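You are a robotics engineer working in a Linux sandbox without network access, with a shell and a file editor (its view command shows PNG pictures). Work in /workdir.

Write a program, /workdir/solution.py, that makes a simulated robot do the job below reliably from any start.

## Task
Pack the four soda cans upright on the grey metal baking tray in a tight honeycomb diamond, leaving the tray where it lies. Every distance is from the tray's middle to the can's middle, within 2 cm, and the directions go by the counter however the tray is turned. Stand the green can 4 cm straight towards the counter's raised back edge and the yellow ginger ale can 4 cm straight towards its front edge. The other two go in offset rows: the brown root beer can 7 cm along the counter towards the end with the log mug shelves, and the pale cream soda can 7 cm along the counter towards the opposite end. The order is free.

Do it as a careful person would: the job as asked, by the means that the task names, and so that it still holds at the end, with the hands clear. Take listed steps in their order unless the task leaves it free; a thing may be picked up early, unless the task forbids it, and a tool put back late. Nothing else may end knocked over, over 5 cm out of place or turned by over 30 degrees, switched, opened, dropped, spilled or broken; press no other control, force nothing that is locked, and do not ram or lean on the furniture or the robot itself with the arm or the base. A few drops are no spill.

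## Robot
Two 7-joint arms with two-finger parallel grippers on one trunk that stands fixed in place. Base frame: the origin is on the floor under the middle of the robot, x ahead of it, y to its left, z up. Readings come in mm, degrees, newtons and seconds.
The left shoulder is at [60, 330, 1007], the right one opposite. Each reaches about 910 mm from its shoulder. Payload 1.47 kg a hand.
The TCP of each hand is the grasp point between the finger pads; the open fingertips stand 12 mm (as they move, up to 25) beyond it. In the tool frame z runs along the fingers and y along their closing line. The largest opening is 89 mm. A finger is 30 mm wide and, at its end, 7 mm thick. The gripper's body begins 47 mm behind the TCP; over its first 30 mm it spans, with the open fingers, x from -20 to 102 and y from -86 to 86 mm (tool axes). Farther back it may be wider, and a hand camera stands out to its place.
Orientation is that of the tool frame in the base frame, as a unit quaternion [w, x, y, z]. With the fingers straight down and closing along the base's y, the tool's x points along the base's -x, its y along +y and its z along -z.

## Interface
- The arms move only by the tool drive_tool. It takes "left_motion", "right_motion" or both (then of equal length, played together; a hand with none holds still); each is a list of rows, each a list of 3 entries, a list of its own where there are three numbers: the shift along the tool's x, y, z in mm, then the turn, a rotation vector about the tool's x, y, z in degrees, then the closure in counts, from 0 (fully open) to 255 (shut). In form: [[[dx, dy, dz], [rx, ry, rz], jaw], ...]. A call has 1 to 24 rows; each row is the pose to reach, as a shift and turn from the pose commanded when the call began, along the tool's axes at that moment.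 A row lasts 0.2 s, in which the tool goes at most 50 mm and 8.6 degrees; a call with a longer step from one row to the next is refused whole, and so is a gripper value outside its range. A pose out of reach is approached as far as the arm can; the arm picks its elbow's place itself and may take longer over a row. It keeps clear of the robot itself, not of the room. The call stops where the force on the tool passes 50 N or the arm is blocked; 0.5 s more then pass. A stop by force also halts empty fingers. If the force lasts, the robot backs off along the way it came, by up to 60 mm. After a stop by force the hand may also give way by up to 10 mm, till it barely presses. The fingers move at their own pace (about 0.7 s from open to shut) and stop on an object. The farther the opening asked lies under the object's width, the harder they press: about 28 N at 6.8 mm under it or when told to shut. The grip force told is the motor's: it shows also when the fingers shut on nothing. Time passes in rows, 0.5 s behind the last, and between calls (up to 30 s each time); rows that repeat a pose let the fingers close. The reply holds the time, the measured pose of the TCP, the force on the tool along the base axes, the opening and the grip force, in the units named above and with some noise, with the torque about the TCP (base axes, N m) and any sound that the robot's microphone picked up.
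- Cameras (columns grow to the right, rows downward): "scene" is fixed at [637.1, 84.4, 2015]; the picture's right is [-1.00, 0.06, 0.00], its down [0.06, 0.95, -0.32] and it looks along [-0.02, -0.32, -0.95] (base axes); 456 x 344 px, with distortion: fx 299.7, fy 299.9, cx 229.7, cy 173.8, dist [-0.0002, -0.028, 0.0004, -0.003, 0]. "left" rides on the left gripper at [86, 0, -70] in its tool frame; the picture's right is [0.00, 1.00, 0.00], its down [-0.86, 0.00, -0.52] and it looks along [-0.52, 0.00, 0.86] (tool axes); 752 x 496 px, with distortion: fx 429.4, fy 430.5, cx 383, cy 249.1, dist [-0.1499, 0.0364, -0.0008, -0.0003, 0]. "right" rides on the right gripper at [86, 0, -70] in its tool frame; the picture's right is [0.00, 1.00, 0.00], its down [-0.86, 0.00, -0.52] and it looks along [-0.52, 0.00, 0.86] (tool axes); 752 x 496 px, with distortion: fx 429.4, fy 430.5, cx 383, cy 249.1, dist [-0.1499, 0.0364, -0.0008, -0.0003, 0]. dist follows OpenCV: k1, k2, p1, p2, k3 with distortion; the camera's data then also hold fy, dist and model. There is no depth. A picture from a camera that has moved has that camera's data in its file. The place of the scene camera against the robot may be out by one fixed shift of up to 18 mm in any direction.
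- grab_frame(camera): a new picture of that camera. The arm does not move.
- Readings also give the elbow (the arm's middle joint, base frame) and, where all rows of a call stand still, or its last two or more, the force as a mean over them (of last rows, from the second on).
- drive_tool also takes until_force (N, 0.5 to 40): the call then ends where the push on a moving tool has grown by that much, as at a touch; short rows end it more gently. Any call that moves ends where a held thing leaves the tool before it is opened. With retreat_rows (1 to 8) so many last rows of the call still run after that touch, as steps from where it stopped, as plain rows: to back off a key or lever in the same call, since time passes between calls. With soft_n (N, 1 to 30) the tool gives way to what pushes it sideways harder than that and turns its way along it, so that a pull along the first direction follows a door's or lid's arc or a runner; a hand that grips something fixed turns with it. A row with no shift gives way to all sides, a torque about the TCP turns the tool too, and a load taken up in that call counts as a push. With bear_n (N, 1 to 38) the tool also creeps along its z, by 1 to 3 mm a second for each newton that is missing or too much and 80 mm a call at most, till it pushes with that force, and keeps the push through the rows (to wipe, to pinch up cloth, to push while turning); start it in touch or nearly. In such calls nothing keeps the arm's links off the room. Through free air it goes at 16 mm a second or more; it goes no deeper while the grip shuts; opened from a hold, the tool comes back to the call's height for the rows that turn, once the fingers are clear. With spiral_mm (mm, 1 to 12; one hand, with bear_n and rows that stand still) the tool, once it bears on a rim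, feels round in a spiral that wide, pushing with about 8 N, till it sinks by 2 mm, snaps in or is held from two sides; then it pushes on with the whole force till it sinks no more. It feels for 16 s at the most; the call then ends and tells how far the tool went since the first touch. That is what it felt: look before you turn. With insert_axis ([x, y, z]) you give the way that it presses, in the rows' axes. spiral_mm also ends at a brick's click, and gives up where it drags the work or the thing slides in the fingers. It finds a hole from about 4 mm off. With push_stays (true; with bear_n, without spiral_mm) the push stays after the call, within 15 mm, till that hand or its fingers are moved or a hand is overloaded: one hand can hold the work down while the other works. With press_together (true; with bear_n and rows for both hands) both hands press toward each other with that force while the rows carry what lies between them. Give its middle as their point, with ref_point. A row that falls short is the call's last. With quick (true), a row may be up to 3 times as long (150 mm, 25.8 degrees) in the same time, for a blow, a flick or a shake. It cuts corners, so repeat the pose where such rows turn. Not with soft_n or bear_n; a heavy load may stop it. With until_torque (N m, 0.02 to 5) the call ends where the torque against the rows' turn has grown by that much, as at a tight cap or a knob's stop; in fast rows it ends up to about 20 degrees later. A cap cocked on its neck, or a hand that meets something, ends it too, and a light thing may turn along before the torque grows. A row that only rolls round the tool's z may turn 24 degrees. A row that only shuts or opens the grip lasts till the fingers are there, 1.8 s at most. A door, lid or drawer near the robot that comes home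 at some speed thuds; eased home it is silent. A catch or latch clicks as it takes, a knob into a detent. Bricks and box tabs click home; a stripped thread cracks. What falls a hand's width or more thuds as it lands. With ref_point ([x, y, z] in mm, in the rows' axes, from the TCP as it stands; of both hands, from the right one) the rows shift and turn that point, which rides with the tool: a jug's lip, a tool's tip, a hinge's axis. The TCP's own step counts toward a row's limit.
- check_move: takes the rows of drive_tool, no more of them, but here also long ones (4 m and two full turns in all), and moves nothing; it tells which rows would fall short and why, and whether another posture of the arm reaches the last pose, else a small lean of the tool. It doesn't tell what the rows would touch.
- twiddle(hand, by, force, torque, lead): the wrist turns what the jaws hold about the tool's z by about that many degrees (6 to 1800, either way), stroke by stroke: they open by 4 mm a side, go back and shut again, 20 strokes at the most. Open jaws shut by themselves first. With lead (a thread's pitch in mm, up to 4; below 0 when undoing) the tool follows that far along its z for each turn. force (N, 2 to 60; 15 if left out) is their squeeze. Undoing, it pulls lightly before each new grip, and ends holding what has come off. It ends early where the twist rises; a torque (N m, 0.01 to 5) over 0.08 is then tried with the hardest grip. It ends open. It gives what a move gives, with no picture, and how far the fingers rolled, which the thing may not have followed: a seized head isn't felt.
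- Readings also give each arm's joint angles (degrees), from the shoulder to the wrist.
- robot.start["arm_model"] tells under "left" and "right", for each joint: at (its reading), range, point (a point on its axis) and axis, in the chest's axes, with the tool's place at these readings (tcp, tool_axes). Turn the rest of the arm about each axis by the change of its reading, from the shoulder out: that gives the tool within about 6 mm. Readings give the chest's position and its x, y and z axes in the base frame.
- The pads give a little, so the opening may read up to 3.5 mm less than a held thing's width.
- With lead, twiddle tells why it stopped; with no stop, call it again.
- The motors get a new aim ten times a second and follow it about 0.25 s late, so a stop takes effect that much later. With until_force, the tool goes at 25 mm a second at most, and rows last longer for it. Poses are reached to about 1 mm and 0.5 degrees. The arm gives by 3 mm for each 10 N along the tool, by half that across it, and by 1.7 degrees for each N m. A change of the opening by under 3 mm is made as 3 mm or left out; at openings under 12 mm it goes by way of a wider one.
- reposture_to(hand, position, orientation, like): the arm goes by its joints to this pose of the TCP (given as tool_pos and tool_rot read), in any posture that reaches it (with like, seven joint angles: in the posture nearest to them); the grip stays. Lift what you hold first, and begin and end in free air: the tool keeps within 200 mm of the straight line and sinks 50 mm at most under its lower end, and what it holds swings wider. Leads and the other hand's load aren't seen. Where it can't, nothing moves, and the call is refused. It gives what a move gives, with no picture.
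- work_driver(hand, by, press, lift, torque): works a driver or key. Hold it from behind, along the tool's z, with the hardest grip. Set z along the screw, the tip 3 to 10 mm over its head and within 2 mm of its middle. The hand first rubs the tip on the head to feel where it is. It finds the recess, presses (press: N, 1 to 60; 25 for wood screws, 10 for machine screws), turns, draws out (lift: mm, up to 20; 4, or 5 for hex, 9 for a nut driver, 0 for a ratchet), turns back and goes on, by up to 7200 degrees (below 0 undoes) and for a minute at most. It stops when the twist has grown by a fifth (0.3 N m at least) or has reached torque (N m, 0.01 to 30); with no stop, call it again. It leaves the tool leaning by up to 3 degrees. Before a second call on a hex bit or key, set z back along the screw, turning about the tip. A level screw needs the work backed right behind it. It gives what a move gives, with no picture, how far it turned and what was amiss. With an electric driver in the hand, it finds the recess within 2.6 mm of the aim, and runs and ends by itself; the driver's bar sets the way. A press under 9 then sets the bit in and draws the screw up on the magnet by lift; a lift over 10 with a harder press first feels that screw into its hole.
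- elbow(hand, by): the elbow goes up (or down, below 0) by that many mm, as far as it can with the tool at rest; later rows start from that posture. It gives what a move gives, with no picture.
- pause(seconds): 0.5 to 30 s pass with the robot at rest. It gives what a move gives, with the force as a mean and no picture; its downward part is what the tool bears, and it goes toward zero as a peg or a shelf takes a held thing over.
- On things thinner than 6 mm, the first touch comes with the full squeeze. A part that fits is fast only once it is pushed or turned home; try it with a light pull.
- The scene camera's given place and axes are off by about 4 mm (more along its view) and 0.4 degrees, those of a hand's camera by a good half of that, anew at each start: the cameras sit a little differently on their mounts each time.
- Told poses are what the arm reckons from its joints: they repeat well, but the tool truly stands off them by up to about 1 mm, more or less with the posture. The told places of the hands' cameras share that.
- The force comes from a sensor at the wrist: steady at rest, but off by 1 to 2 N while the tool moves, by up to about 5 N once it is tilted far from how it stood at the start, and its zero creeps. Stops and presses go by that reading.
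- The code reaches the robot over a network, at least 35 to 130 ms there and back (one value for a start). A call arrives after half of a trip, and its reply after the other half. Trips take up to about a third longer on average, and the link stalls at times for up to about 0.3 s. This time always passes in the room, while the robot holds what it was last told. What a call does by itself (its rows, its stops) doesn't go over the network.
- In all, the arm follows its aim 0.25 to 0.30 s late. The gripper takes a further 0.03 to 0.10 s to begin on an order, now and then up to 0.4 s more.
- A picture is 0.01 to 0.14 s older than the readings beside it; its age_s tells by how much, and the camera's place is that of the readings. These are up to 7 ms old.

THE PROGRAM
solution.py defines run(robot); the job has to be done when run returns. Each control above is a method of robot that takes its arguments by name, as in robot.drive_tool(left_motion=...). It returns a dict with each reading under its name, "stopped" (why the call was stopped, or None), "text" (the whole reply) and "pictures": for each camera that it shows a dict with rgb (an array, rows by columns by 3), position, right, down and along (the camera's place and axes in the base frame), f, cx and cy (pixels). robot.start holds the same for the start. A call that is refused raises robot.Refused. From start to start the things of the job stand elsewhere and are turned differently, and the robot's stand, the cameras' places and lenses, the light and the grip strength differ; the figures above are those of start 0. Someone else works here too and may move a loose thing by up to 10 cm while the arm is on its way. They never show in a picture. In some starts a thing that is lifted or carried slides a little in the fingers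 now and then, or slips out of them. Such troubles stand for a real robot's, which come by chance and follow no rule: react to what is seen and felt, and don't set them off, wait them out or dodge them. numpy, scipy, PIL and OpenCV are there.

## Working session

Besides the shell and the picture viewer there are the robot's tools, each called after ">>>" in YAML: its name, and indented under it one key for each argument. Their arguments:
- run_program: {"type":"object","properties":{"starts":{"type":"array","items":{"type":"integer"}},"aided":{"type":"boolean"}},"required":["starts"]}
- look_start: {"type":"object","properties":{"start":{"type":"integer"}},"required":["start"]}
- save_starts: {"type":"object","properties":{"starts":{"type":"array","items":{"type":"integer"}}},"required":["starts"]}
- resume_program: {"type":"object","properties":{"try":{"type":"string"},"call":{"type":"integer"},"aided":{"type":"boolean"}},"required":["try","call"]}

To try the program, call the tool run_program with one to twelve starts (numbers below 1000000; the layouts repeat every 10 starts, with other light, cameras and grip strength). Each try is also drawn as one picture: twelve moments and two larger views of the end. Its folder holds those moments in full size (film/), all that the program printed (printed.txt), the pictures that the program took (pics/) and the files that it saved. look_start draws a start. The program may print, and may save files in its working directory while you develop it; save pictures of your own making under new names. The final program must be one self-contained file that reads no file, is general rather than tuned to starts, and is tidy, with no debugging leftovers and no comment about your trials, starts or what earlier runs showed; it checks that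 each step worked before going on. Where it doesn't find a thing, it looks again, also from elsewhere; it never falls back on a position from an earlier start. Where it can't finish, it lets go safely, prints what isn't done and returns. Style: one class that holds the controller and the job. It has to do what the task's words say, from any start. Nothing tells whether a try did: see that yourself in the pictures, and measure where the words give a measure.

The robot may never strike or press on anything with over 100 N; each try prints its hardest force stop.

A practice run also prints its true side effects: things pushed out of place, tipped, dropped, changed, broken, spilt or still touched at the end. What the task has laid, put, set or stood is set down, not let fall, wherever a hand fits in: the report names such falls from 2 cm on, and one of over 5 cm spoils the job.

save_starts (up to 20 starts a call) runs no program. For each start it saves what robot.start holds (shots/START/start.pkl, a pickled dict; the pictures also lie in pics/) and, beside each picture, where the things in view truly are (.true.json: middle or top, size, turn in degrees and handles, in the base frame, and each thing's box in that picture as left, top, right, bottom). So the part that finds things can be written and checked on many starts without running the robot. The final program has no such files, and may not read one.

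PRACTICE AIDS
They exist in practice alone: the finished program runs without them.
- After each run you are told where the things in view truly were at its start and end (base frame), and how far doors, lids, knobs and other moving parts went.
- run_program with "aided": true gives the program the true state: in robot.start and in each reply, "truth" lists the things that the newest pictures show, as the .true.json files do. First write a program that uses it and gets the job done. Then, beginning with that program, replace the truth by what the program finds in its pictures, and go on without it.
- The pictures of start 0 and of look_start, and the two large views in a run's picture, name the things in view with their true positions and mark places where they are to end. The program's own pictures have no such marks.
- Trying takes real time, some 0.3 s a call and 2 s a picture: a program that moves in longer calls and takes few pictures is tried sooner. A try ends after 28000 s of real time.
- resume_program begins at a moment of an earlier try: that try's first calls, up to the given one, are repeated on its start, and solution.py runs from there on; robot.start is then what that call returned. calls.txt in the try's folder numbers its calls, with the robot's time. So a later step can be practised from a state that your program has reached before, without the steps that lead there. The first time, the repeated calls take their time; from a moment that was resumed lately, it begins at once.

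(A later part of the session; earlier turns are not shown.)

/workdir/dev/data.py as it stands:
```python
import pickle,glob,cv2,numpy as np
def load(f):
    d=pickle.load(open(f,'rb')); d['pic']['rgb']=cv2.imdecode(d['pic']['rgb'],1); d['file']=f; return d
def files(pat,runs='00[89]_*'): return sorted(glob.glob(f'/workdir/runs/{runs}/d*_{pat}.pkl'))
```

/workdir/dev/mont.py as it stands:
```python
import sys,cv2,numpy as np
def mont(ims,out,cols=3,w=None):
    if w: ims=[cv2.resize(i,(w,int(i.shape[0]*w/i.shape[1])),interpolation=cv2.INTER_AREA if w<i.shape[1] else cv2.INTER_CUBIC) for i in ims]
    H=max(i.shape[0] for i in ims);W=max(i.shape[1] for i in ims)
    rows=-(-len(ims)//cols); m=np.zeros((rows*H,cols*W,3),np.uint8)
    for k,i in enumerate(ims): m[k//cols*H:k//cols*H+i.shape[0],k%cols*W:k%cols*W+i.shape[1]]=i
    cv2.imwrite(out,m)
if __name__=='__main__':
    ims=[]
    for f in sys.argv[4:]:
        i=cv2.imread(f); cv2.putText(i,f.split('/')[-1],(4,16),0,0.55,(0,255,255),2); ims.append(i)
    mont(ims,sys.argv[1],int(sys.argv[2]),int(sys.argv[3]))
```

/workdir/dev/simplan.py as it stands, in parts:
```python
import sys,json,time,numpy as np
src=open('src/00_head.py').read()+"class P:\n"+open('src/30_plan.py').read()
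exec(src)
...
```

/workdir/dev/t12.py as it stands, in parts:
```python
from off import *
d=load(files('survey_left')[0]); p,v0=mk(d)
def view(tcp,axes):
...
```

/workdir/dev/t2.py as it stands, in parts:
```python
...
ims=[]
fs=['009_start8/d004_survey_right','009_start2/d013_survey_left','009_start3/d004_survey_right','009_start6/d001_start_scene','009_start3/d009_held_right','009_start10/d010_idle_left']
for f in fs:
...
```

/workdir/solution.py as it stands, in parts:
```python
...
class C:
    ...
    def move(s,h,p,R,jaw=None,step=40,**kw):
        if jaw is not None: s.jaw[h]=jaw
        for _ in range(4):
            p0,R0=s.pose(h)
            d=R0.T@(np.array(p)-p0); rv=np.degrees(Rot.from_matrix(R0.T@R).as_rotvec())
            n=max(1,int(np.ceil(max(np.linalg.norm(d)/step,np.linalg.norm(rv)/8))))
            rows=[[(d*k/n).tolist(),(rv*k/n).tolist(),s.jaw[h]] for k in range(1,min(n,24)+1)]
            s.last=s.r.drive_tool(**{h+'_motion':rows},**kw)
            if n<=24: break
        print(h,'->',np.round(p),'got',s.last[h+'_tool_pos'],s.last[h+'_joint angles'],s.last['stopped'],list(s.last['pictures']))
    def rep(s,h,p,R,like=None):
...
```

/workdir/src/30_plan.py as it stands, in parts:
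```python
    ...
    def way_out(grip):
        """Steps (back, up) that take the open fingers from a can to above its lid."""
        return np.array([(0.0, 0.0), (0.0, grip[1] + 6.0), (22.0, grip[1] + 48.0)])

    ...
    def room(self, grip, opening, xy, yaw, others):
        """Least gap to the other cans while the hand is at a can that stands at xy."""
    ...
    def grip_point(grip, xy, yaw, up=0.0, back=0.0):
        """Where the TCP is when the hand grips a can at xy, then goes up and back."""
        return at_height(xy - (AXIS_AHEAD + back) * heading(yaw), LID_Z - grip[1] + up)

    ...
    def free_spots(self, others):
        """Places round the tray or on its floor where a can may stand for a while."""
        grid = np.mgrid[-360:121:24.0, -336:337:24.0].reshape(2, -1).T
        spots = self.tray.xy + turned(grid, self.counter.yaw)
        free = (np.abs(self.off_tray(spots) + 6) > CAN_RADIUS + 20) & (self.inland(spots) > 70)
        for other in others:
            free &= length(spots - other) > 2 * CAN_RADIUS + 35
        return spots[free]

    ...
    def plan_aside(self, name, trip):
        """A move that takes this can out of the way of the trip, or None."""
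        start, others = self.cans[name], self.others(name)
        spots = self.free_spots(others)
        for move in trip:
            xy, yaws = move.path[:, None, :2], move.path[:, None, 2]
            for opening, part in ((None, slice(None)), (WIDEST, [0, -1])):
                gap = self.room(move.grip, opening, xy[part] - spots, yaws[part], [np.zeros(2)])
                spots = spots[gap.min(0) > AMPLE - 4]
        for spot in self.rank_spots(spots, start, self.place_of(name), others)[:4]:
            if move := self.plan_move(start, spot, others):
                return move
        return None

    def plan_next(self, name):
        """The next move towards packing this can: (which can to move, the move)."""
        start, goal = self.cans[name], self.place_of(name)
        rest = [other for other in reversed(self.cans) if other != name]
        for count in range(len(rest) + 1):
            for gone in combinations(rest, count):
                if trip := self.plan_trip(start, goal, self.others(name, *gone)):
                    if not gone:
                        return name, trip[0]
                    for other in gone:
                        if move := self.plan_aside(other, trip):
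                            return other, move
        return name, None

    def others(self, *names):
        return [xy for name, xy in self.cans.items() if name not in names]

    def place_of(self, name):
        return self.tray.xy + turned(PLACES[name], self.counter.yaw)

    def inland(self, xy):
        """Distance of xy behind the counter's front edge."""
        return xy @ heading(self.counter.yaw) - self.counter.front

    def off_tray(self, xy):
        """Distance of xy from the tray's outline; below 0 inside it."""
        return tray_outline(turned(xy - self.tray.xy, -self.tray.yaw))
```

```bash
cd /workdir/runs/009_start9; head -c 1200 calls.txt; echo; wc calls.txt; ls pics | head -8; cat pics/$(ls pics | grep -v true | grep json | sed -n 5p) | head -c 900; echo; tail -12 printed.txt | cut -c1-250
```

```text
1 0.1 s grab_frame
2 3.0 s reposture_to
3 6.7 s reposture_to
4 6.8 s grab_frame
5 6.8 s grab_frame
6 6.9 s grab_frame
7 12.2 s drive_tool
8 12.3 s grab_frame
9 16.6 s drive_tool
10 16.7 s grab_frame
11 18.4 s drive_tool
12 20.0 s drive_tool
13 20.0 s grab_frame
14 22.2 s drive_tool
15 22.3 s grab_frame
16 24.9 s drive_tool
17 24.9 s grab_frame
18 25.0 s grab_frame
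19 28.3 s drive_tool
20 29.4 s drive_tool
21 31.6 s drive_tool
22 31.6 s grab_frame
23 34.6 s drive_tool
24 34.7 s grab_frame
25 34.7 s grab_frame
26 34.8 s grab_frame
27 37.5 s drive_tool
28 37.6 s grab_frame
29 41.9 s drive_tool
30 41.9 s grab_frame
31 43.3 s drive_tool
32 44.9 s drive_tool
33 44.9 s grab_frame
34 48.0 s drive_tool
35 48.3 s grab_frame
36 51.5 s drive_tool
37 51.6 s grab_frame
38 51.6 s grab_frame
39 55.0 s drive_tool
40 56.2 s drive_tool
41 58.3 s drive_tool
42 58.4 s grab_frame
43 61.7 s drive_tool
44 61.8 s grab_frame
45 61.8 s grab_frame
46 61.9 s grab_frame
47 65.5 s drive_tool
48 65.5 s grab_frame
49 69.7 s drive_tool
50 69.8 s grab_frame
51 71.2 s drive_tool
52 72.7 s drive_tool
53 72.8 s grab_frame
54 75.6 s drive_tool
55 75.6 s grab_frame
56 78.6 s drive_tool
57 78.7 s grab_frame
58 78.8 s grab
  86  344 1808 calls.txt
000_left.json
000_left.png
000_right.json
000_right.png
000_scene.json
000_scene.png
001_scene.json
001_scene.png
{"position": [598.1, -460.5, 1996.4], "right": [0.7648, 0.6442, 0.0], "down": [0.6399, -0.7597, -0.1158], "along": [-0.0746, 0.0886, -0.9933], "f": 385.7, "cx": 229.7, "cy": 173.8, "fy": 385.9, "dist": [-0.0002, -0.028, 0.0004, -0.003, 0], "model": "radial", "age_s": 0.111}
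  left True [ 762. -297.] [ 762. -297.] (975.0, 0) 85.6
ginger ale right (45, 32) [698.  41.  24.] [ 719. -223.    0.]
  hover True [7.7, 19.1, 26.3, 95.8, -30.5, 24.3, 28.5] 92.3
  down True None [ 0.3 -0.   0.2] 96.6
  grip 65.9 27.8 [0.1, -0.6, 0.3]
  lift True None 65.9 [0.1, -0.3, -3.4] (1005.0, 0) [698.  40.] 99.4
  carry True None 65.6 [0.4, -0.5, -2.7] (987.0, 3) [694. -77.] [686.625 -83.     21.5  ] [-7.1, 13.3, 28.8, 111.8, -21.4, 12.2, 16.2] 101.8
  carry True None 65.6 [0.4, -0.7, -3.3] (987.0, 3) [ 728. -221.] [ 719. -223.    0.] [-6.2, 11.4, 15.7, 111.2, -34.7, 15.7, 38.0] 104.5
  set False stopped in row 7 (right hand): the force on the tool changed by as much as was asked; the commanded pose now lies on the row's line, as far along as the tool got [ 0.   0.6 24.4] [0.7, -0.4, -1.8] 106.5
  open 76.0 [-0.4  0.4 24.5]
  left True [ 728. -218.] [ 719. -223.] (975.0, 0) 109.7
END {'green': array([-1.,  0.]), 'root beer': array([0., 0.]), 'cream soda': array([0., 0.]), 'ginger ale': array([9., 5.])} 112.5
```

```bash
cd /workdir && cat > src/00_head.py <<'E'
"""Pack four soda cans upright on a baking tray in a honeycomb diamond.

Both hand cameras survey the counter. One can at a time is then gripped from the
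side, carried low round the others and stood down by touch, until a survey shows
all four in place. Lengths are in mm and angles in degrees, in the base frame.
"""
from functools import cache
from itertools import combinations, product
from types import SimpleNamespace

import cv2
import numpy as np
from scipy import ndimage, sparse
from scipy.interpolate import interp1d
from scipy.optimize import linear_sum_assignment
from scipy.signal import fftconvolve
from scipy.sparse.csgraph import dijkstra
from scipy.spatial.transform import Rotation, Slerp

# The counter and its things.
COUNTER_Z = 910.0
CAN_RADIUS, CAN_HEIGHT, LID_RADIUS = 33.0, 122.0, 26.3
LID_Z = COUNTER_Z + CAN_HEIGHT
TRAY_HALF, TRAY_CORNER, RIM_HEIGHT = np.array([133.0, 193.5]), 20.0, 18.0
AREA_MIDDLE, AREA_HALF = np.array([800.0, 0.0]), np.array([340.0, 700.0])

# Places from the tray's middle, in packing order: (towards the raised back edge,
# towards the mug shelves). Facing the back edge, the shelves are at the left end.
# Each place lies a few mm outwards, which leaves room for a finger between cans.
PLACES = {"green": (43.0, 0.0), "root beer": (0.0, 74.0),
          "cream soda": (0.0, -74.0), "ginger ale": (-43.0, 0.0)}
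IN_PLACE = 9.0
MOST_MOVES, MOST_LEGS = 30, 40

# The cans' colours, as logarithms of red, green and blue against the counter's.
COLOURS = {"green": (-0.8, -0.55, -0.75), "root beer": (-0.7, -0.95, -1.1),
           "cream soda": (-0.2, -0.25, -0.25), "ginger ale": (-0.1, -0.25, -0.8)}
GREENNESS = np.float32([-0.5, 1.0, -0.5])
FAINT_EDGE = 0.03

# The robot.
SIDES = {"left": 1.0, "right": -1.0}
ARM_LENGTH, WRIST_TO_TCP, WRIST_OFFSET = 648.9, 247.0, 76.0
WIDEST, MIDDLING, NARROW, EMPTY = 88.9, 82.0, 76.0, 45.0

# Where the hands look from: (x, out from the tray, over the counter, turn inwards).
LOOKOUTS = [(400.0, 220.0, 500.0, 19.0), (440.0, 150.0, 450.0, -12.0), (430.0, 320.0, 450.0, 36.0)]

# A grip is (dip of the fingers under the level, depth of the TCP under the lid).
# The deepest of each dip leaves the lid just clear of the palm.
DEEPEST = {55: 36, 50: 37, 45: 38, 40: 40, 35: 43, 30: 44, 25: 44, 20: 44}
GRIPS = [(dip, depth) for dip in DEEPEST for depth in (DEEPEST[dip], 29, 21)]
AXIS_AHEAD = 8.0
CARRY_LIFT = 45.0

# The planner's grid, the gaps that it needs and likes, and the cost of an easy move.
CELL, YAWS = 14.0, np.arange(-80.0, 81.0, 8.0)
LEAST_GAP, AMPLE = 3.0, 22.0
EASY = 25.0


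def heading(yaw):
    """Level unit vectors (..., 2) that point along yaw."""
    return np.stack([np.cos(np.radians(yaw)), np.sin(np.radians(yaw))], -1)


def turned(xy, yaw):
    """The level vectors xy, turned by yaw."""
    xy, (c, s) = np.asarray(xy, float), np.moveaxis(heading(yaw), -1, 0)
    return np.stack([c * xy[..., 0] - s * xy[..., 1], s * xy[..., 0] + c * xy[..., 1]], -1)


def bearing(xy):
    return np.degrees(np.arctan2(xy[..., 1], xy[..., 0]))


def length(vectors):
    return np.linalg.norm(vectors, axis=-1)


def at_height(xy, z):
    return np.stack(np.broadcast_arrays(xy[..., 0], xy[..., 1], z), -1)


def patch(half, cell):
    """A level grid of points round the origin."""
    nx, ny = np.broadcast_to(np.int32(np.divide(half, cell)), 2)
    return cell * np.moveaxis(np.mgrid[-nx:nx + 1, -ny:ny + 1], 0, -1)


def tray_outline(xy):
    """Distance from the tray's outline, in the tray's frame; below 0 inside it."""
    over = np.abs(xy) - TRAY_HALF + TRAY_CORNER
    return length(np.maximum(over, 0)) + np.minimum(over.max(-1), 0) - TRAY_CORNER


def tool_axes(yaw, dip):
    """Fingers along yaw, dipped under the level, closing level, the camera on top."""
    return Rotation.from_euler("ZYX", [yaw, dip - 90.0, 180.0], degrees=True).as_matrix()


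class CanPacker:
    """Finds the tray and the cans, plans the moves and makes them."""

    def __init__(self, robot):
        self.robot = robot
        self.readings = robot.start
        self.shoulder = {hand: np.add(robot.start["chest position"],
                                      robot.start["arm_model"][hand]["point"][0])
                         for hand in SIDES}
        self.opening = dict.fromkeys(SIDES, WIDEST)
        self.counter = None
        self.tray = None
        self.cans = {}
        self.doubts = {}

E
cat > src/10_motion.py <<'E'
    # ------------------------------------------------------------------ motion

    def pose(self, hand):
        axes = Rotation.from_quat(np.roll(self.readings[f"{hand}_tool_rot"], -1)).as_matrix()
        return np.array(self.readings[f"{hand}_tool_pos"], float), axes

    def width(self, hand):
        return self.readings[f"{hand}_grip_width"]

    def play(self, hand, poses, **options):
        """Drive through the poses, one a row. False if the robot stopped on the way."""
        jaw = int(round(255 * (1 - self.opening[hand] / WIDEST)))
        for first in range(0, len(poses), 24):
            origin, axes = self.pose(hand)
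            rows = [[((tcp - origin) @ axes).tolist(),
                     Rotation.from_matrix(axes.T @ aim).as_rotvec(degrees=True).tolist(), jaw]
                    for tcp, aim in poses[first:first + 24]]
            try:
                self.readings = self.robot.drive_tool(**{f"{hand}_motion": rows}, **options)
            except self.robot.Refused:
                return False
            if self.readings["stopped"]:
                return False
        return True

    def glide(self, hand, poses, step=20.0, **options):
        """Go through the poses at step mm a row. True if the hand got to the last."""
        poses = [self.pose(hand), *poses]
        points = np.array([tcp for tcp, _ in poses])
        turns = Rotation.from_matrix([axes for _, axes in poses])
        angles = np.degrees((turns[:-1].inv() * turns[1:]).magnitude())
        rows = np.maximum(length(np.diff(points, axis=0)) / step, angles / min(step / 5, 7))
        marks = np.concatenate([[0], np.cumsum(rows + 1e-6)])
        times = np.linspace(0, marks[-1], int(np.ceil(marks[-1])) + 1)[1:]
        way = zip(interp1d(marks, points, axis=0)(times), Slerp(marks, turns)(times).as_matrix())
        moved = self.play(hand, [*way, poses[-1]], **options)
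        return moved and length(self.pose(hand)[0] - points[-1]) < 8

    def set_opening(self, hand, opening):
        self.opening[hand] = opening
        self.play(hand, [self.pose(hand)] * 2)

    def go_to_lookout(self, hand, lookout):
        """Go there by the joints, so that the arm ends with its elbow up."""
        x, out, up, inwards = lookout
        y = SIDES[hand] * out + (self.tray.xy[1] if self.tray else 0.0)
        tcp = np.array([x, np.clip(y, -520, 520), COUNTER_Z + up])
        axes = tool_axes(-SIDES[hand] * inwards, 32.0)
        if length(self.pose(hand)[0] - tcp) < 35:
            return
        turn = -SIDES[hand] * float(bearing(tcp - WRIST_TO_TCP * axes[:, 2] - self.shoulder[hand]))
        try:
            self.readings = self.robot.reposture_to(
                hand=hand, position=tcp.tolist(),
                orientation=np.roll(Rotation.from_matrix(axes).as_quat(), 1).tolist(),
                like=[turn, -25.0, 0.0, 115.0, 0.0, 55.0, 0.0])
        except self.robot.Refused:
            self.glide(hand, [(tcp, axes)], 40)

E
cat > src/20_sight.py <<'E'
    # ------------------------------------------------------------------- sight

    def look(self, camera):
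        """A view: a new picture's log colours, its lens, and where no finger hides it."""
        picture = self.robot.grab_frame(camera=camera)["pictures"][camera]
        view = SimpleNamespace(
            eye=np.array(picture["position"], float),
            axes=np.array([picture[key] for key in ("right", "down", "along")], float),
            focal=np.array([picture["f"], picture.get("fy", picture["f"])]),
            centre=np.array([picture["cx"], picture["cy"]]),
            dist=picture.get("dist", np.zeros(5)),
            colour=np.log(np.float32(picture["rgb"]) + 20),
            clear=np.ones(np.shape(picture["rgb"])[:2], np.float32))
        if camera in SIDES:
            tcp, axes = self.pose(camera)
            half = self.width(camera) / 2
            for side in (-1, 1):
                finger = product((-19, 19), (side * (half - 3), side * (half + 17)), (-32, 24))
                self.hide(view, tcp + np.array(list(finger)) @ axes.T)
        return view

    def hide(self, view, points):
        outline = np.int32(self.pixels(view, points.reshape(-1, 3)))
        cv2.fillConvexPoly(view.clear, cv2.convexHull(outline), 0)

    @staticmethod
    def pixels(view, points):
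        local = (points - view.eye) @ view.axes.T
        flat = local[..., :2] / np.maximum(local[..., 2:], 1.0)
        x, y = np.moveaxis(flat / np.maximum(length(flat) / 2, 1)[..., None], -1, 0)
        k1, k2, p1, p2, k3 = view.dist
        r2 = x * x + y * y
        scale = 1 + r2 * (k1 + r2 * (k2 + r2 * k3))
        bent = np.stack([x * scale + 2 * p1 * x * y + p2 * (r2 + 2 * x * x),
                         y * scale + 2 * p2 * x * y + p1 * (r2 + 2 * y * y)], -1)
        return bent * view.focal + view.centre

    def sample(self, view, points, blur=0.0):
        """The colours at a grid of points, and which of them the view shows."""
        where = np.float32(self.pixels(view, points))
        picture = cv2.GaussianBlur(view.colour, (0, 0), max(blur, 0.6))
        colours = cv2.remap(picture, where, None, cv2.INTER_LINEAR, None, cv2.BORDER_REPLICATE)
        return colours, cv2.remap(view.clear, where, None, cv2.INTER_LINEAR) > 0.99

    def edges(self, view, grid, z):
        """Edges on a level grid, as complex numbers of size up to 1.

        Rises point to the greener side, which is the counter's. Lines have twice
        the angle of any edge's normal.
        """
        pixels_a_cell = length(grid[1, 0] - grid[0, 0]) * view.focal[0] / (view.eye[2] - z)
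        colours, shown = self.sample(view, at_height(grid, z), 0.3 * pixels_a_cell)
        colours = cv2.GaussianBlur(2 * colours - colours.mean(-1, keepdims=True), (0, 0), 0.8)
        dx, dy = np.gradient(colours, axis=(0, 1))
        slopes = (dx + 1j * dy) * shown[..., None]
        rises = slopes @ GREENNESS
        return SimpleNamespace(
            rises=rises / np.hypot(np.abs(rises), FAINT_EDGE), shown=shown,
            lines=(slopes ** 2).mean(-1) / ((np.abs(slopes) ** 2).mean(-1) + FAINT_EDGE ** 2))

    @staticmethod
    def stencil(distance, blur, order=1):
        """The edges that an outline makes, from a map of the distance to it."""
        dx, dy = np.gradient(distance)
        weight = np.exp(-0.5 * (distance / blur) ** 2)
        return np.complex64(weight / weight.sum() * np.exp(1j * order * np.arctan2(dy, dx)))

    @staticmethod
    def match(edges, stencil):
        return fftconvolve(edges, np.conj(stencil[::-1, ::-1]), "same").real

    def fit_outline(self, views, outline, reach, z, grid, yaws):
        """Where, and how turned, an outline (a distance function) fits the views best."""
        cell = length(grid[1, 0] - grid[0, 0])
        rises = sum(self.edges(view, grid, z).rises for view in views)
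        fits = []
        for yaw in yaws:
            score = self.match(rises, self.stencil(outline(turned(patch(reach, cell), -yaw)), cell))
            best = np.unravel_index(score.argmax(), score.shape)
            fits.append(SimpleNamespace(score=score[best], xy=grid[best], yaw=yaw))
        return max(fits, key=lambda fit: fit.score)

    def find_counter(self, views):
        """The direction to the counter's back edge and where its front edge is, or None."""
        edge = self.fit_outline(views, lambda xy: xy[..., 0], (200, 450), COUNTER_Z,
                                patch((200, 600), 4.0) + (520, 0), np.arange(-20.0, 21.0))
        if edge.score < 0.4:
            return None
        return SimpleNamespace(yaw=edge.yaw, front=edge.xy @ heading(edge.yaw))

    def find_tray(self, views):
        """The tray's middle and turn, or None."""
        shape = views, tray_outline, 240, COUNTER_Z + RIM_HEIGHT
        rough = self.fit_outline(*shape, AREA_MIDDLE + patch(AREA_HALF, 5.0), np.arange(-90, 90, 4.5))
        tray = self.fit_outline(*shape, rough.xy + patch(240, 2.0), rough.yaw + np.arange(-3, 4))
        return tray if tray.score > 0.35 else None

    def sight_cans(self, view):
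        """Upright cans in one view: a whole, colourless, round lid on a can's body."""
        cell, above = 2.0, view.eye[2] - LID_Z - 2
        grid = AREA_MIDDLE + patch(AREA_HALF, cell)
        edges = self.edges(view, grid, LID_Z + 2)
        ring = self.stencil(length(patch(CAN_RADIUS + 2, cell)) - LID_RADIUS, 1.2, order=2)
        lids = self.match(edges.lines, ring)
        whole = self.match(np.float32(edges.shown), np.abs(ring)) > 0.93

        def along(xy, angles, z):
            """Mean edge along points of the can's wall, at the best of a few radii."""
            wall = xy + (CAN_RADIUS + np.arange(-3, 4.0))[:, None, None] * heading(angles)
            seen = view.eye[:2] + (wall - view.eye[:2]) * np.c_[above / (view.eye[2] - z)]
            lines = ndimage.map_coordinates(edges.lines, (seen - grid[0, 0]).T / cell, order=1).T
            return (lines * np.exp(-2j * np.radians(angles))).real.mean(-1).max()

        sightings, heights = [], COUNTER_Z + np.linspace(15, 102, 10)
        peaks = whole & (lids > 0.3) & (lids == ndimage.maximum_filter(lids, 9))
        for xy, rim in zip(grid[peaks], lids[peaks]):
            away, facing = length(view.eye[:2] - xy), bearing(view.eye[:2] - xy)
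            flank = np.degrees(np.arccos(CAN_RADIUS / max(away, CAN_RADIUS)))
            front = facing + flank * np.linspace(-0.7, 0.7, 9)
            body = np.mean([along(xy, facing + flank, heights), along(xy, facing - flank, heights),
                            along(xy, front, COUNTER_Z + 10), along(xy, front, LID_Z - 13)])
            tint = self.sample(view, at_height(xy + patch(16, cell), LID_Z))[0] @ GREENNESS
            stain = max(np.percentile(tint, 90) - np.median(tint) - 0.04, 0)
            slant = away / above
            score = rim + 0.45 * min(slant, 1) * (body - rim) - 2 * stain
            if score > 0.38 and slant < 1.8:
                doubt = 3.5 + max(above * (1 + slant ** 2) / 80, 12 * min(slant, 0.8))
                sightings.append(SimpleNamespace(xy=xy, score=score, doubt=doubt))
        best = []
        for sighting in sorted(sightings, key=lambda sighting: -sighting.score):
            if all(length(sighting.xy - other.xy) > 55 for other in best):
                best.append(sighting)
        return best

    def find_cans(self, views):
        """The cans that the views show, the surest first, each with a bound on its error."""
        groups = []
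        for sighting in (sighting for view in views for sighting in self.sight_cans(view)):
            near = [group for group in groups if length(group[0].xy - sighting.xy) < 40]
            if near:
                near[0].append(sighting)
            else:
                groups.append([sighting])
        cans = []
        for group in groups:
            doubts = np.array([sighting.doubt for sighting in group])
            xy = np.average([sighting.xy for sighting in group], axis=0, weights=doubts ** -3)
            expected = any(length(xy - known) < 20 for known in self.cans.values())
            score = sum(sighting.score for sighting in group) + 0.15 * expected
            if score > 0.55:
                cans.append(SimpleNamespace(xy=xy, score=score, doubt=doubts.min()))
        return sorted(cans, key=lambda can: -can.score)

    def colour_shares(self, views, can, cans):
        """How much of a can's visible wall has each of COLOURS; slanted views count more."""
        votes, total = np.zeros(len(COLOURS)), 0.05
        heights = np.linspace(COUNTER_Z + 25, LID_Z - 25, 16)[:, None]
        for view in views:
            counter, shown = self.sample(view, at_height(AREA_MIDDLE + patch(AREA_HALF, 12.0), COUNTER_Z))
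            to_eye = view.eye[:2] - can.xy
            wall = at_height(can.xy + CAN_RADIUS * heading(bearing(to_eye) + np.arange(-50, 51, 5)), heights)
            colours, clear = self.sample(view, wall)
            rays = wall + (view.eye - wall) * np.multiply.outer(
                np.linspace(0, 1, 8), (LID_Z - heights) / (view.eye[2] - heights))[..., None]
            for other in cans:
                if other is not can:
                    clear &= length(rays[..., :2] - other.xy).min(0) > CAN_RADIUS + 3
            if clear.any() and shown.any():
                off = colours[clear, None] - np.median(counter[shown], 0) - list(COLOURS.values())
                nearest = length(off - 0.8 * off.mean(-1, keepdims=True)).argmin(-1)
                weight = np.clip(length(to_eye) / (view.eye[2] - LID_Z) - 0.3, 0, 0.7) / clear.size
                votes += weight * np.bincount(nearest, minlength=len(COLOURS))
                total += weight * len(nearest)
        return dict(zip(COLOURS, votes / total))

    def update_cans(self, views, held=None):
        """Name the cans in view by colour and last place, and note where they stand.

        Returns the share of its own colour for each can that was seen.
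        """
        names = [name for name in PLACES if name != held]
        cans = self.find_cans(views)[:len(names)]
        shares = [self.colour_shares(views, can, cans) for can in cans]
        costs = [[min(length(can.xy - self.cans.get(name, np.inf)) / 50, 1.2) - share[name]
                  for name in names] for can, share in zip(cans, shares)]
        seen = {}
        for i, j in zip(*linear_sum_assignment(np.reshape(costs, (-1, len(names))))):
            can, name = cans[i], names[j]
            doubt = self.doubts.get(name, np.inf)
            if can.doubt <= doubt or length(can.xy - self.cans[name]) > can.doubt + doubt:
                self.cans[name], self.doubts[name] = can.xy, can.doubt
            seen[name] = shares[i][name]
        return seen

    def update_tray(self, views, tolerance):
        """Note where the tray is, if it is off by more than that. False if it isn't seen."""
        tray = self.find_tray(views)
        if tray is None:
            return False
        if self.tray is None or max(length(tray.xy - self.tray.xy),
                                    abs((tray.yaw - self.tray.yaw + 90) % 180 - 90)) > tolerance:
            self.tray = tray
        return True

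    def lid_lines(self, view, move, centre, half):
        """Fine edges round a lid's centre, on a level grid that is turned with the hand."""
        yaw = bearing(self.pose(move.hand)[1][:, 2])
        return self.edges(view, centre[:2] + turned(patch(half, 0.5), yaw), centre[2]).lines

    def lid_pattern(self, view, move, centre):
        return self.lid_lines(view, move, centre, 30) * (length(patch(30, 0.5)) < LID_RADIUS + 2)

    def lid_shift(self, view, move, centre, pattern):
        """How far the lid with that pattern is from centre: (ahead, to the left, down)."""
        drops = np.arange(-6.0, CARRY_LIFT + 12, 2.0)
        scores = np.array([self.match(self.lid_lines(view, move, centre - (0, 0, drop), 50), pattern)
                           for drop in drops])
        level, i, j = np.unravel_index(scores.argmax(), scores.shape)
        return np.append(patch(50, 0.5)[i, j], drops[level])

E
cat > src/40_job.py <<'E'

    # ----------------------------------------------------------------- the job

    def stance(self, move, index, back=0.0, up=0.0):
        """The hand's pose at a point of the move's path."""
        xy, yaw = move.path[index, :2], move.path[index, 2]
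        return self.grip_point(move.grip, xy, yaw, up, back), tool_axes(yaw, move.grip[0])

    def held_lid(self, move):
        """Where the centre of the held can's lid is, if the can has not slid."""
        tcp, axes = self.pose(move.hand)
        return tcp + np.append(AXIS_AHEAD * heading(bearing(axes[:, 2])), move.grip[1])

    def gaps(self, name, move, opening):
        """Gap to the other cans at each point of the path."""
        return self.room(move.grip, opening, move.path[:, :2], move.path[:, 2], self.others(name))

    def roomy_opening(self, name, move, index):
        fitting = (opening for opening in (WIDEST, MIDDLING) if self.gaps(name, move, opening)[index] > 6)
        return next(fitting, NARROW)

    def rests(self, name, move, index):
        """The points of the path that the can gets to from index and may be left at."""
        free = self.gaps(name, move, None) > 0
        free[index] = True
        stretches = ndimage.label(free)[0]
        fit = self.is_flat(move.path[:, :2], 14) & (self.gaps(name, move, NARROW) > 0)
        return np.flatnonzero(fit & (stretches == stretches[index])).tolist()

    def glance(self, move, own_view, held=None):
        """Check on the tray and the standing cans with both hands' cameras."""
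        views = [own_view, *(self.look(hand) for hand in SIDES if hand != move.hand)]
        if held:
            lid = self.held_lid(move)
            round_it = lid[:2] + (CAN_RADIUS + 4) * heading(np.arange(0, 360, 20))
            for view in views:
                self.hide(view, at_height(round_it, np.c_[[COUNTER_Z, lid[2]]]))
        self.update_tray(views, 14)
        return self.update_cans(views, held)

    def take(self, name, move):
        """Get the fingers round the can and grip it. False if it is not as planned."""
        hand, (_, over, hover) = move.hand, self.way_out(move.grip)
        self.opening[hand] = WIDEST
        if not self.glide(hand, [self.stance(move, 0, *hover + (40, 60)), self.stance(move, 0, *hover)], 40):
            return False
        view = self.look(hand)
        if name not in self.glance(move, view) or length(self.cans[name] - move.path[0, :2]) > 20:
            return False
        move.path[0, :2] = self.cans[name]
        if self.gaps(name, move, NARROW)[0] <= 0 or len(move.path) - 1 not in self.rests(name, move, 0):
            return False
        centre = at_height(self.cans[name], LID_Z + 4 * (self.off_tray(self.cans[name]) < 0))
        pattern = self.lid_pattern(view, move, centre)
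        self.opening[hand] = self.roomy_opening(name, move, 0)
        if not self.glide(hand, [self.stance(move, 0, *over), self.stance(move, 0)], 8, until_force=8):
            return False
        if length(self.lid_shift(self.look(hand), move, centre, pattern)[:2]) > 10:
            return False
        self.set_opening(hand, 0.0)
        if abs(self.width(hand) - 2 * CAN_RADIUS) > 5:
            self.set_opening(hand, self.roomy_opening(name, move, 0))
            return False
        return True

    def next_leg(self, move, index, end):
        """The next few points of the path; legs are short near the tray's rim."""
        to_rim = abs(self.off_tray(move.path[index, :2]) + 5) - CAN_RADIUS
        count = int(np.clip(to_rim / CELL + 0.5, 2, 7))
        return np.linspace(index, end, abs(end - index) + 1).astype(int)[1:count + 1]

    def carry(self, name, move):
        """Take the can along the path and stand it down, checking on it after each leg.

        A can that slides in the fingers, or whose way gets blocked, is stood down at the
        nearest fit point instead. Returns the point of the path where it was left.
        """
        hand, last = move.hand, len(move.path) - 1
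        pattern = self.lid_pattern(self.look(hand), move, self.held_lid(move))
        index, unfit, lowered = 0, [], False
        steady = self.glide(hand, [self.stance(move, 0, up=CARRY_LIFT)], 10)
        for _ in range(MOST_LEGS):
            if self.width(hand) < EMPTY:
                break
            view = self.look(hand)
            shift = self.lid_shift(view, move, self.held_lid(move), pattern)
            if lowered:
                if self.held_lid(move)[2] - shift[2] < LID_Z + 12:
                    break
                unfit.append(index)
            steady = steady and length(shift) < 7
            self.glance(move, view, held=name)
            rests = [k for k in self.rests(name, move, index) if k not in unfit]
            nearest = min(rests, key=lambda k: abs(k - index), default=index)
            end = last if steady and last in rests else nearest
            lowered = end == index
            if lowered:
                self.lower(move, index)
                continue
            lift = CARRY_LIFT + np.clip(shift[2] - 6, 0, 25)
            leg = self.next_leg(move, index, end)
            if self.glide(hand, [self.stance(move, k, up=lift) for k in (index, *leg)]):
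                index = leg[-1]
            else:
                steady = False
        else:
            self.lower(move, index)
        return index

    def lower(self, move, index):
        """Go down until the can's foot touches."""
        up = self.pose(move.hand)[0][2] - self.stance(move, index)[0][2]
        way = [self.stance(move, index, up=up), self.stance(move, index, up=-8)]
        self.glide(move.hand, way, 3.5, until_force=5)

    def rise(self, move, back, up):
        """Go straight up to at least that far over the grip's height, and back."""
        tcp, axes = self.pose(move.hand)
        z = max(tcp[2], LID_Z - move.grip[1] + up)
        return at_height(tcp[:2] - back * heading(bearing(axes[:, 2])), z), axes

    def shift_can(self, name, move):
        """Make one move, as far as it goes well, and get the hand clear again."""
        hand, (_, over, hover) = move.hand, self.way_out(move.grip)
        taken = self.take(name, move)
        if taken:
            index = self.carry(name, move)
            self.cans[name], self.doubts[name] = self.held_lid(move)[:2], np.inf
            if self.width(hand) > EMPTY:
                self.set_opening(hand, self.roomy_opening(name, move, index))
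        self.glide(hand, [self.rise(move, *over), self.rise(move, *hover)], 12)
        if taken:
            self.update_cans([self.look(hand)])
        self.opening[hand] = WIDEST
        self.glide(hand, [self.rise(move, 60, hover[1] + 80)], 30)

    def survey(self):
        """Look at everything, from more places if need be. Returns what was not found."""
        views, known = [], bool(self.cans)
        for lookout in LOOKOUTS:
            for hand in SIDES:
                self.go_to_lookout(hand, lookout)
            views += [self.look(hand) for hand in SIDES]
            if not known:
                self.cans, self.doubts = {}, {}
            self.counter = self.counter or self.find_counter(views)
            seen = self.update_cans(views)
            missing = [f"the {name} can" for name in PLACES if name not in seen]
            if not self.update_tray(views, 5 if known else 0):
                missing.append("the tray")
            if self.counter is None:
                missing.append("the counter's edge")
            if not missing and (known or min(seen.values()) > 0.15):
                break
        return missing

    def pack(self):
        """Do the job. Returns what is left undone, or None."""
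        self.update_tray([self.look("scene")], 0)
        for moves_made in range(MOST_MOVES + 1):
            if missing := self.survey():
                return f"cannot find {' and '.join(missing)} (a can may have tipped over)"
            todo = [name for name in PLACES if length(self.cans[name] - self.place_of(name)) > IN_PLACE]
            if not todo:
                return None
            plans = (plan for plan in map(self.plan_next, todo) if plan)
            if moves_made == MOST_MOVES or (plan := next(plans, None)) is None:
                return f"cannot get these cans to their places: {', '.join(todo)}"
            self.shift_can(*plan)


def run(robot):
    undone = CanPacker(robot).pack()
    print(f"Not done: {undone}." if undone else "All four cans stand in their places.")
E
python - <<'E'
s=open('src/30_plan.py').read()
s=s.replace('''        grid = np.mgrid[-360:121:24.0, -336:337:24.0].reshape(2, -1).T
        spots = self.tray.xy + turned(grid, self.counter.yaw)
        free = (np.abs(self.off_tray(spots) + 6) > CAN_RADIUS + 20) & (self.inland(spots) > 70)
''','''        grid = patch((240, 336), 24.0).reshape(-1, 2) - (120, 0)
        spots = self.tray.xy + turned(grid, self.counter.yaw)
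        free = self.is_flat(spots, 20) & (self.inland(spots) > 70)
''')
s=s.replace('''"""The next move towards packing this can: (which can to move, the move)."""''','''"""The next step towards packing this can: (which can to move, the move), or None."""''').replace("        return name, None\n","        return None\n")
s=s.replace("rest = [other for other in reversed(self.cans) if other != name]","rest = [other for other in reversed(PLACES) if other != name]")
s+='''
    def is_flat(self, xy, margin):
        """Whether a can at xy stands that far clear of the tray's rim and the counter's edge."""
        return (np.abs(self.off_tray(xy) + 6) > CAN_RADIUS + margin) & (self.inland(xy) > 20 + margin)
'''
open('src/30_plan.py','w').write(s)
E
cat > dev/recorder.py <<'E'


import pickle, time, traceback
class Rec:
    def __init__(s, robot):
        s.r, s.Refused, s.n, s.log, s.truth = robot, robot.Refused, 0, open('log.txt', 'w', buffering=1), None
        s.f = open('rec.pkl', 'wb'); s.start = s.keep('start', {}, robot.start)
    def keep(s, name, kw, r):
        d = dict(r); d['pictures'] = {c: dict(p, rgb=cv2.imencode('.png', p['rgb'])[1]) for c, p in r.get('pictures', {}).items()}
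        pickle.dump((name, kw, d), s.f); s.f.flush()
        s.truth = r.get('truth', s.truth)
        if name != 'grab_frame' and r.get('stopped'): print(s.n, name, 'STOP', r['stopped'][:90], file=s.log)
        return {k: v for k, v in r.items() if k != 'truth'}
    def __getattr__(s, name):
        def call(**kw):
            s.n += 1
            try: return s.keep(name, kw, getattr(s.r, name)(**kw))
            except s.Refused as e:
                pickle.dump((name, kw, str(e)), s.f); print(s.n, name, 'REFUSED', e, file=s.log); raise
        return call
def fmt(x):
    if isinstance(x, dict): return '{' + ' '.join(f'{k[:4]}:{fmt(v)}' for k, v in x.items()) + '}'
    if isinstance(x, (float, np.floating)): return f'{x:.2f}'
    if isinstance(x, np.ndarray): return str(x.round().tolist())
    return str(x)
def spy(name, extra=lambda self, *a: ''):
    f = getattr(CanPacker, name)
    def g(self, *a, **k):
        r = f(self, *a, **k); print(self.robot.n, round(self.readings['time']), name, fmt(r), extra(self, *a), file=self.robot.log); return r
    setattr(CanPacker, name, g)
def state(self, *a):
    T = [t for t in self.robot.truth or [] if t['name'] == 'soda can']
    tr = [t['top'][:2] for t in self.robot.truth or [] if t['name'] == 'baking sheet']
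    return (fmt(self.cans) + ' err ' + str([round(min((length(xy - t['centre'][:2]) for t in T), default=-1)) for xy in self.cans.values()])
            + (f' tray {fmt(self.tray.xy)} {self.tray.yaw} true {tr}' if self.tray else ''))
spy('survey', lambda s: state(s) + f' {s.counter}'); spy('glance', state); spy('update_cans'); spy('lid_shift', lambda s, v, m, *a: s.width(m.hand)); spy('carry', lambda s, n, m: len(m.path) - 1)
spy('take', lambda s, n, m: f'{n} {m.hand} {m.grip} {fmt(m.path[0])} {fmt(m.path[-1])} {s.readings[m.hand + "_joint angles"]}')
spy('shift_can', state)
_run = run
def run(robot):
    _run(Rec(robot))
E
cat > build.sh <<'E'
cd /workdir; cat src/00_head.py src/10_motion.py src/20_sight.py src/30_plan.py src/40_job.py > final.py
if [ "$1" = dev ]; then cat final.py dev/recorder.py > solution.py; else cp final.py solution.py; fi
python -m py_compile solution.py; python -m pyflakes final.py 2>/dev/null; wc -l solution.py
E
sh build.sh dev
cat > dev/off.py <<'E'
import sys; sys.path.insert(0,'/workdir/dev')
from data import *
from mont import mont
exec(open('/workdir/final.py').read())
def mk(d):
    p=CanPacker.__new__(CanPacker); p.readings=d['readings']; p.counter=SimpleNamespace(yaw=0.,front=500.)
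    p.tray=SimpleNamespace(xy=d['tray'][0],yaw=d['tray'][1]); p.cans={}; p.doubts={}
    p.robot=SimpleNamespace(grab_frame=lambda camera:{'pictures':{camera:d['pic']}})
    return p,p.look(d['cam'])
def good(f): return not any(s in f for s in ('009_start6/','009_start12/')) or int(f.split('/')[-1][1:4])<(16 if 'start6' in f else 27)
E
cd dev; python - <<'E'
from off import *
import time
for f in files('survey_left'):
    if 'd003' not in f and 'd043' not in f or not good(f): continue
    d=load(f); p,v=mk(d); q,w=mk(load(f.replace('3_survey_left','4_survey_right')))
    t=time.time(); s=p.update_cans([v,w])
    print(f[14:-16],{n[:4]:(round(float(x),2),round(length(p.cans[n]-d['cans'][n]))) for n,x in s.items()},round(time.time()-t,2))
E
```

```text
833 solution.py
008_start0/d003 {'ging': (0.59, 1), 'crea': (0.95, 2), 'gree': (0.42, 6)} 0.45
008_start0/d043 {'ging': (0.48, 6), 'root': (0.55, 8)} 0.39
009_start1/d003 {'root': (0.38, 3), 'gree': (0.57, 2), 'crea': (0.94, 1), 'ging': (0.82, 3)} 0.42
009_start1/d043 {'ging': (0.48, 5), 'crea': (0.93, 6), 'root': (0.4, 4)} 0.44
009_start10/d003 {'crea': (0.95, 2), 'ging': (0.64, 3), 'root': (0.35, 8), 'gree': (0.43, 4)} 0.55
009_start10/d043 {'ging': (0.47, 6), 'root': (0.6, 6), 'crea': (0.87, 8)} 0.49
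009_start11/d003 {'root': (0.36, 1), 'gree': (0.54, 2), 'crea': (0.94, 1), 'ging': (0.83, 3)} 0.46
009_start11/d043 {'ging': (0.48, 6), 'crea': (0.93, 6), 'root': (0.39, 6)} 0.42
009_start12/d003 {'root': (0.47, 4), 'ging': (0.7, 2), 'crea': (0.94, 2), 'gree': (0.63, 6)} 0.45
009_start2/d003 {'root': (0.47, 2), 'ging': (0.7, 3), 'crea': (0.94, 3), 'gree': (0.64, 3)} 0.44
009_start2/d043 {'ging': (0.43, 6), 'crea': (0.94, 3), 'root': (0.38, 5), 'gree': (0.86, 6)} 0.46
009_start3/d003 {'ging': (0.66, 1), 'crea': (0.96, 3), 'gree': (0.39, 2)} 0.41
009_start3/d043 {'root': (0.78, 3), 'ging': (0.4, 1), 'gree': (0.84, 4)} 0.4
009_start4/d003 {'gree': (0.53, 3), 'root': (0.35, 5), 'crea': (0.94, 2), 'ging': (0.68, 2)} 0.31
009_start4/d043 {'ging': (0.32, 6), 'crea': (0.91, 5), 'root': (0.34, 7), 'gree': (0.68, 7)} 0.38
009_start5/d003 {'root': (0.33, 3), 'gree': (0.53, 4), 'crea': (0.94, 2), 'ging': (0.76, 4)} 0.3
009_start5/d043 {'root': (0.32, 5), 'ging': (0.64, 6), 'crea': (0.94, 5), 'gree': (0.81, 6)} 0.29
009_start6/d003 {'gree': (0.54, 2), 'ging': (0.71, 1), 'root': (0.41, 2), 'crea': (0.94, 2)} 0.31
009_start7/d003 {'ging': (0.59, 5), 'crea': (0.96, 4), 'gree': (0.23, 2)} 0.38
009_start7/d043 {'ging': (0.26, 3), 'root': (0.68, 3), 'gree': (0.8, 5)} 0.28
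009_start8/d003 {'root': (0.35, 1), 'gree': (0.5, 2), 'crea': (0.94, 2), 'ging': (0.69, 3)} 0.28
009_start8/d043 {'ging': (0.62, 3), 'root': (0.33, 2), 'crea': (0.94, 2), 'gree': (0.82, 3)} 0.31
009_start9/d003 {'ging': (0.51, 2), 'crea': (0.95, 1), 'gree': (0.38, 4)} 0.28
009_start9/d043 {'root': (0.52, 4), 'ging': (0.31, 4), 'gree': (0.77, 8)} 0.32
```

>>> run_program:
  starts: [0,6]
  aided: true

```text
start 0: the program ran to its end; ended at 245 s after 192 calls; force stops 0; side effects: none; picture: runs/011_start0/film.png
truly, at the start (base frame, mm): soda can middle [720.0, -408.0, 971.0], turned 0.0 degrees; baking sheet top [819.0, -131.0, 914.0], turned 90.0 degrees; soda can middle [720.0, 152.0, 971.0], turned 0.0 degrees; soda can middle [599.0, -410.0, 971.0], turned -9.0 degrees; soda can middle [602.0, 165.0, 971.0], turned -8.0 degrees
truly, at the end (base frame, mm): soda can middle [864.0, -136.0, 975.0], turned 48.0 degrees; baking sheet top [819.0, -131.0, 914.0], turned 90.0 degrees; soda can middle [775.0, -136.0, 975.0], turned -24.0 degrees; soda can middle [818.0, -62.0, 975.0], turned -18.0 degrees; soda can middle [820.0, -210.0, 975.0], turned -24.0 degrees
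truly, parts that move: sideboard right drawer slides from 0 (shut) to 384 (open) mm: 0 at the start, 0 to 0 on the way, 0 at the end; sideboard left drawer slides from 0 (shut) to 384 (open) mm: 0 at the start, 0 to 0 on the way, 0 at the end; coffee cabinet right drawer slides from 0 (shut) to 384 (open) mm: 0 at the start, 0 to 0 on the way, 0 at the end
All four cans stand in their places.

start 6: the program ran to its end; ended at 269 s after 233 calls; force stops 0; side effects: none; picture: runs/011_start6/film.png
truly, at the start (base frame, mm): soda can middle [720.0, -259.0, 971.0], turned 0.0 degrees; baking sheet top [812.0, 28.0, 914.0], turned 90.0 degrees; soda can middle [720.0, 301.0, 971.0], turned 0.0 degrees; soda can middle [607.0, -247.0, 971.0], turned 9.0 degrees; soda can middle [607.0, 306.0, 971.0], turned -99.0 degrees
truly, at the end (base frame, mm): soda can middle [852.0, 28.0, 975.0], turned -3.0 degrees; baking sheet top [812.0, 28.0, 914.0], turned 90.0 degrees; soda can middle [766.0, 26.0, 975.0], turned 0.0 degrees; soda can middle [810.0, 100.0, 975.0], turned 41.0 degrees; soda can middle [810.0, -45.0, 975.0], turned -125.0 degrees
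truly, parts that move: sideboard left drawer slides from 0 (shut) to 384 (open) mm: 0 at the start, 0 to 0 on the way, 0 at the end; sideboard right drawer slides from 0 (shut) to 384 (open) mm: 0 at the start, 0 to 0 on the way, 0 at the end; coffee cabinet right drawer slides from 0 (shut) to 384 (open) mm: 0 at the start, 0 to 0 on the way, 0 at the end
All four cans stand in their places.
```

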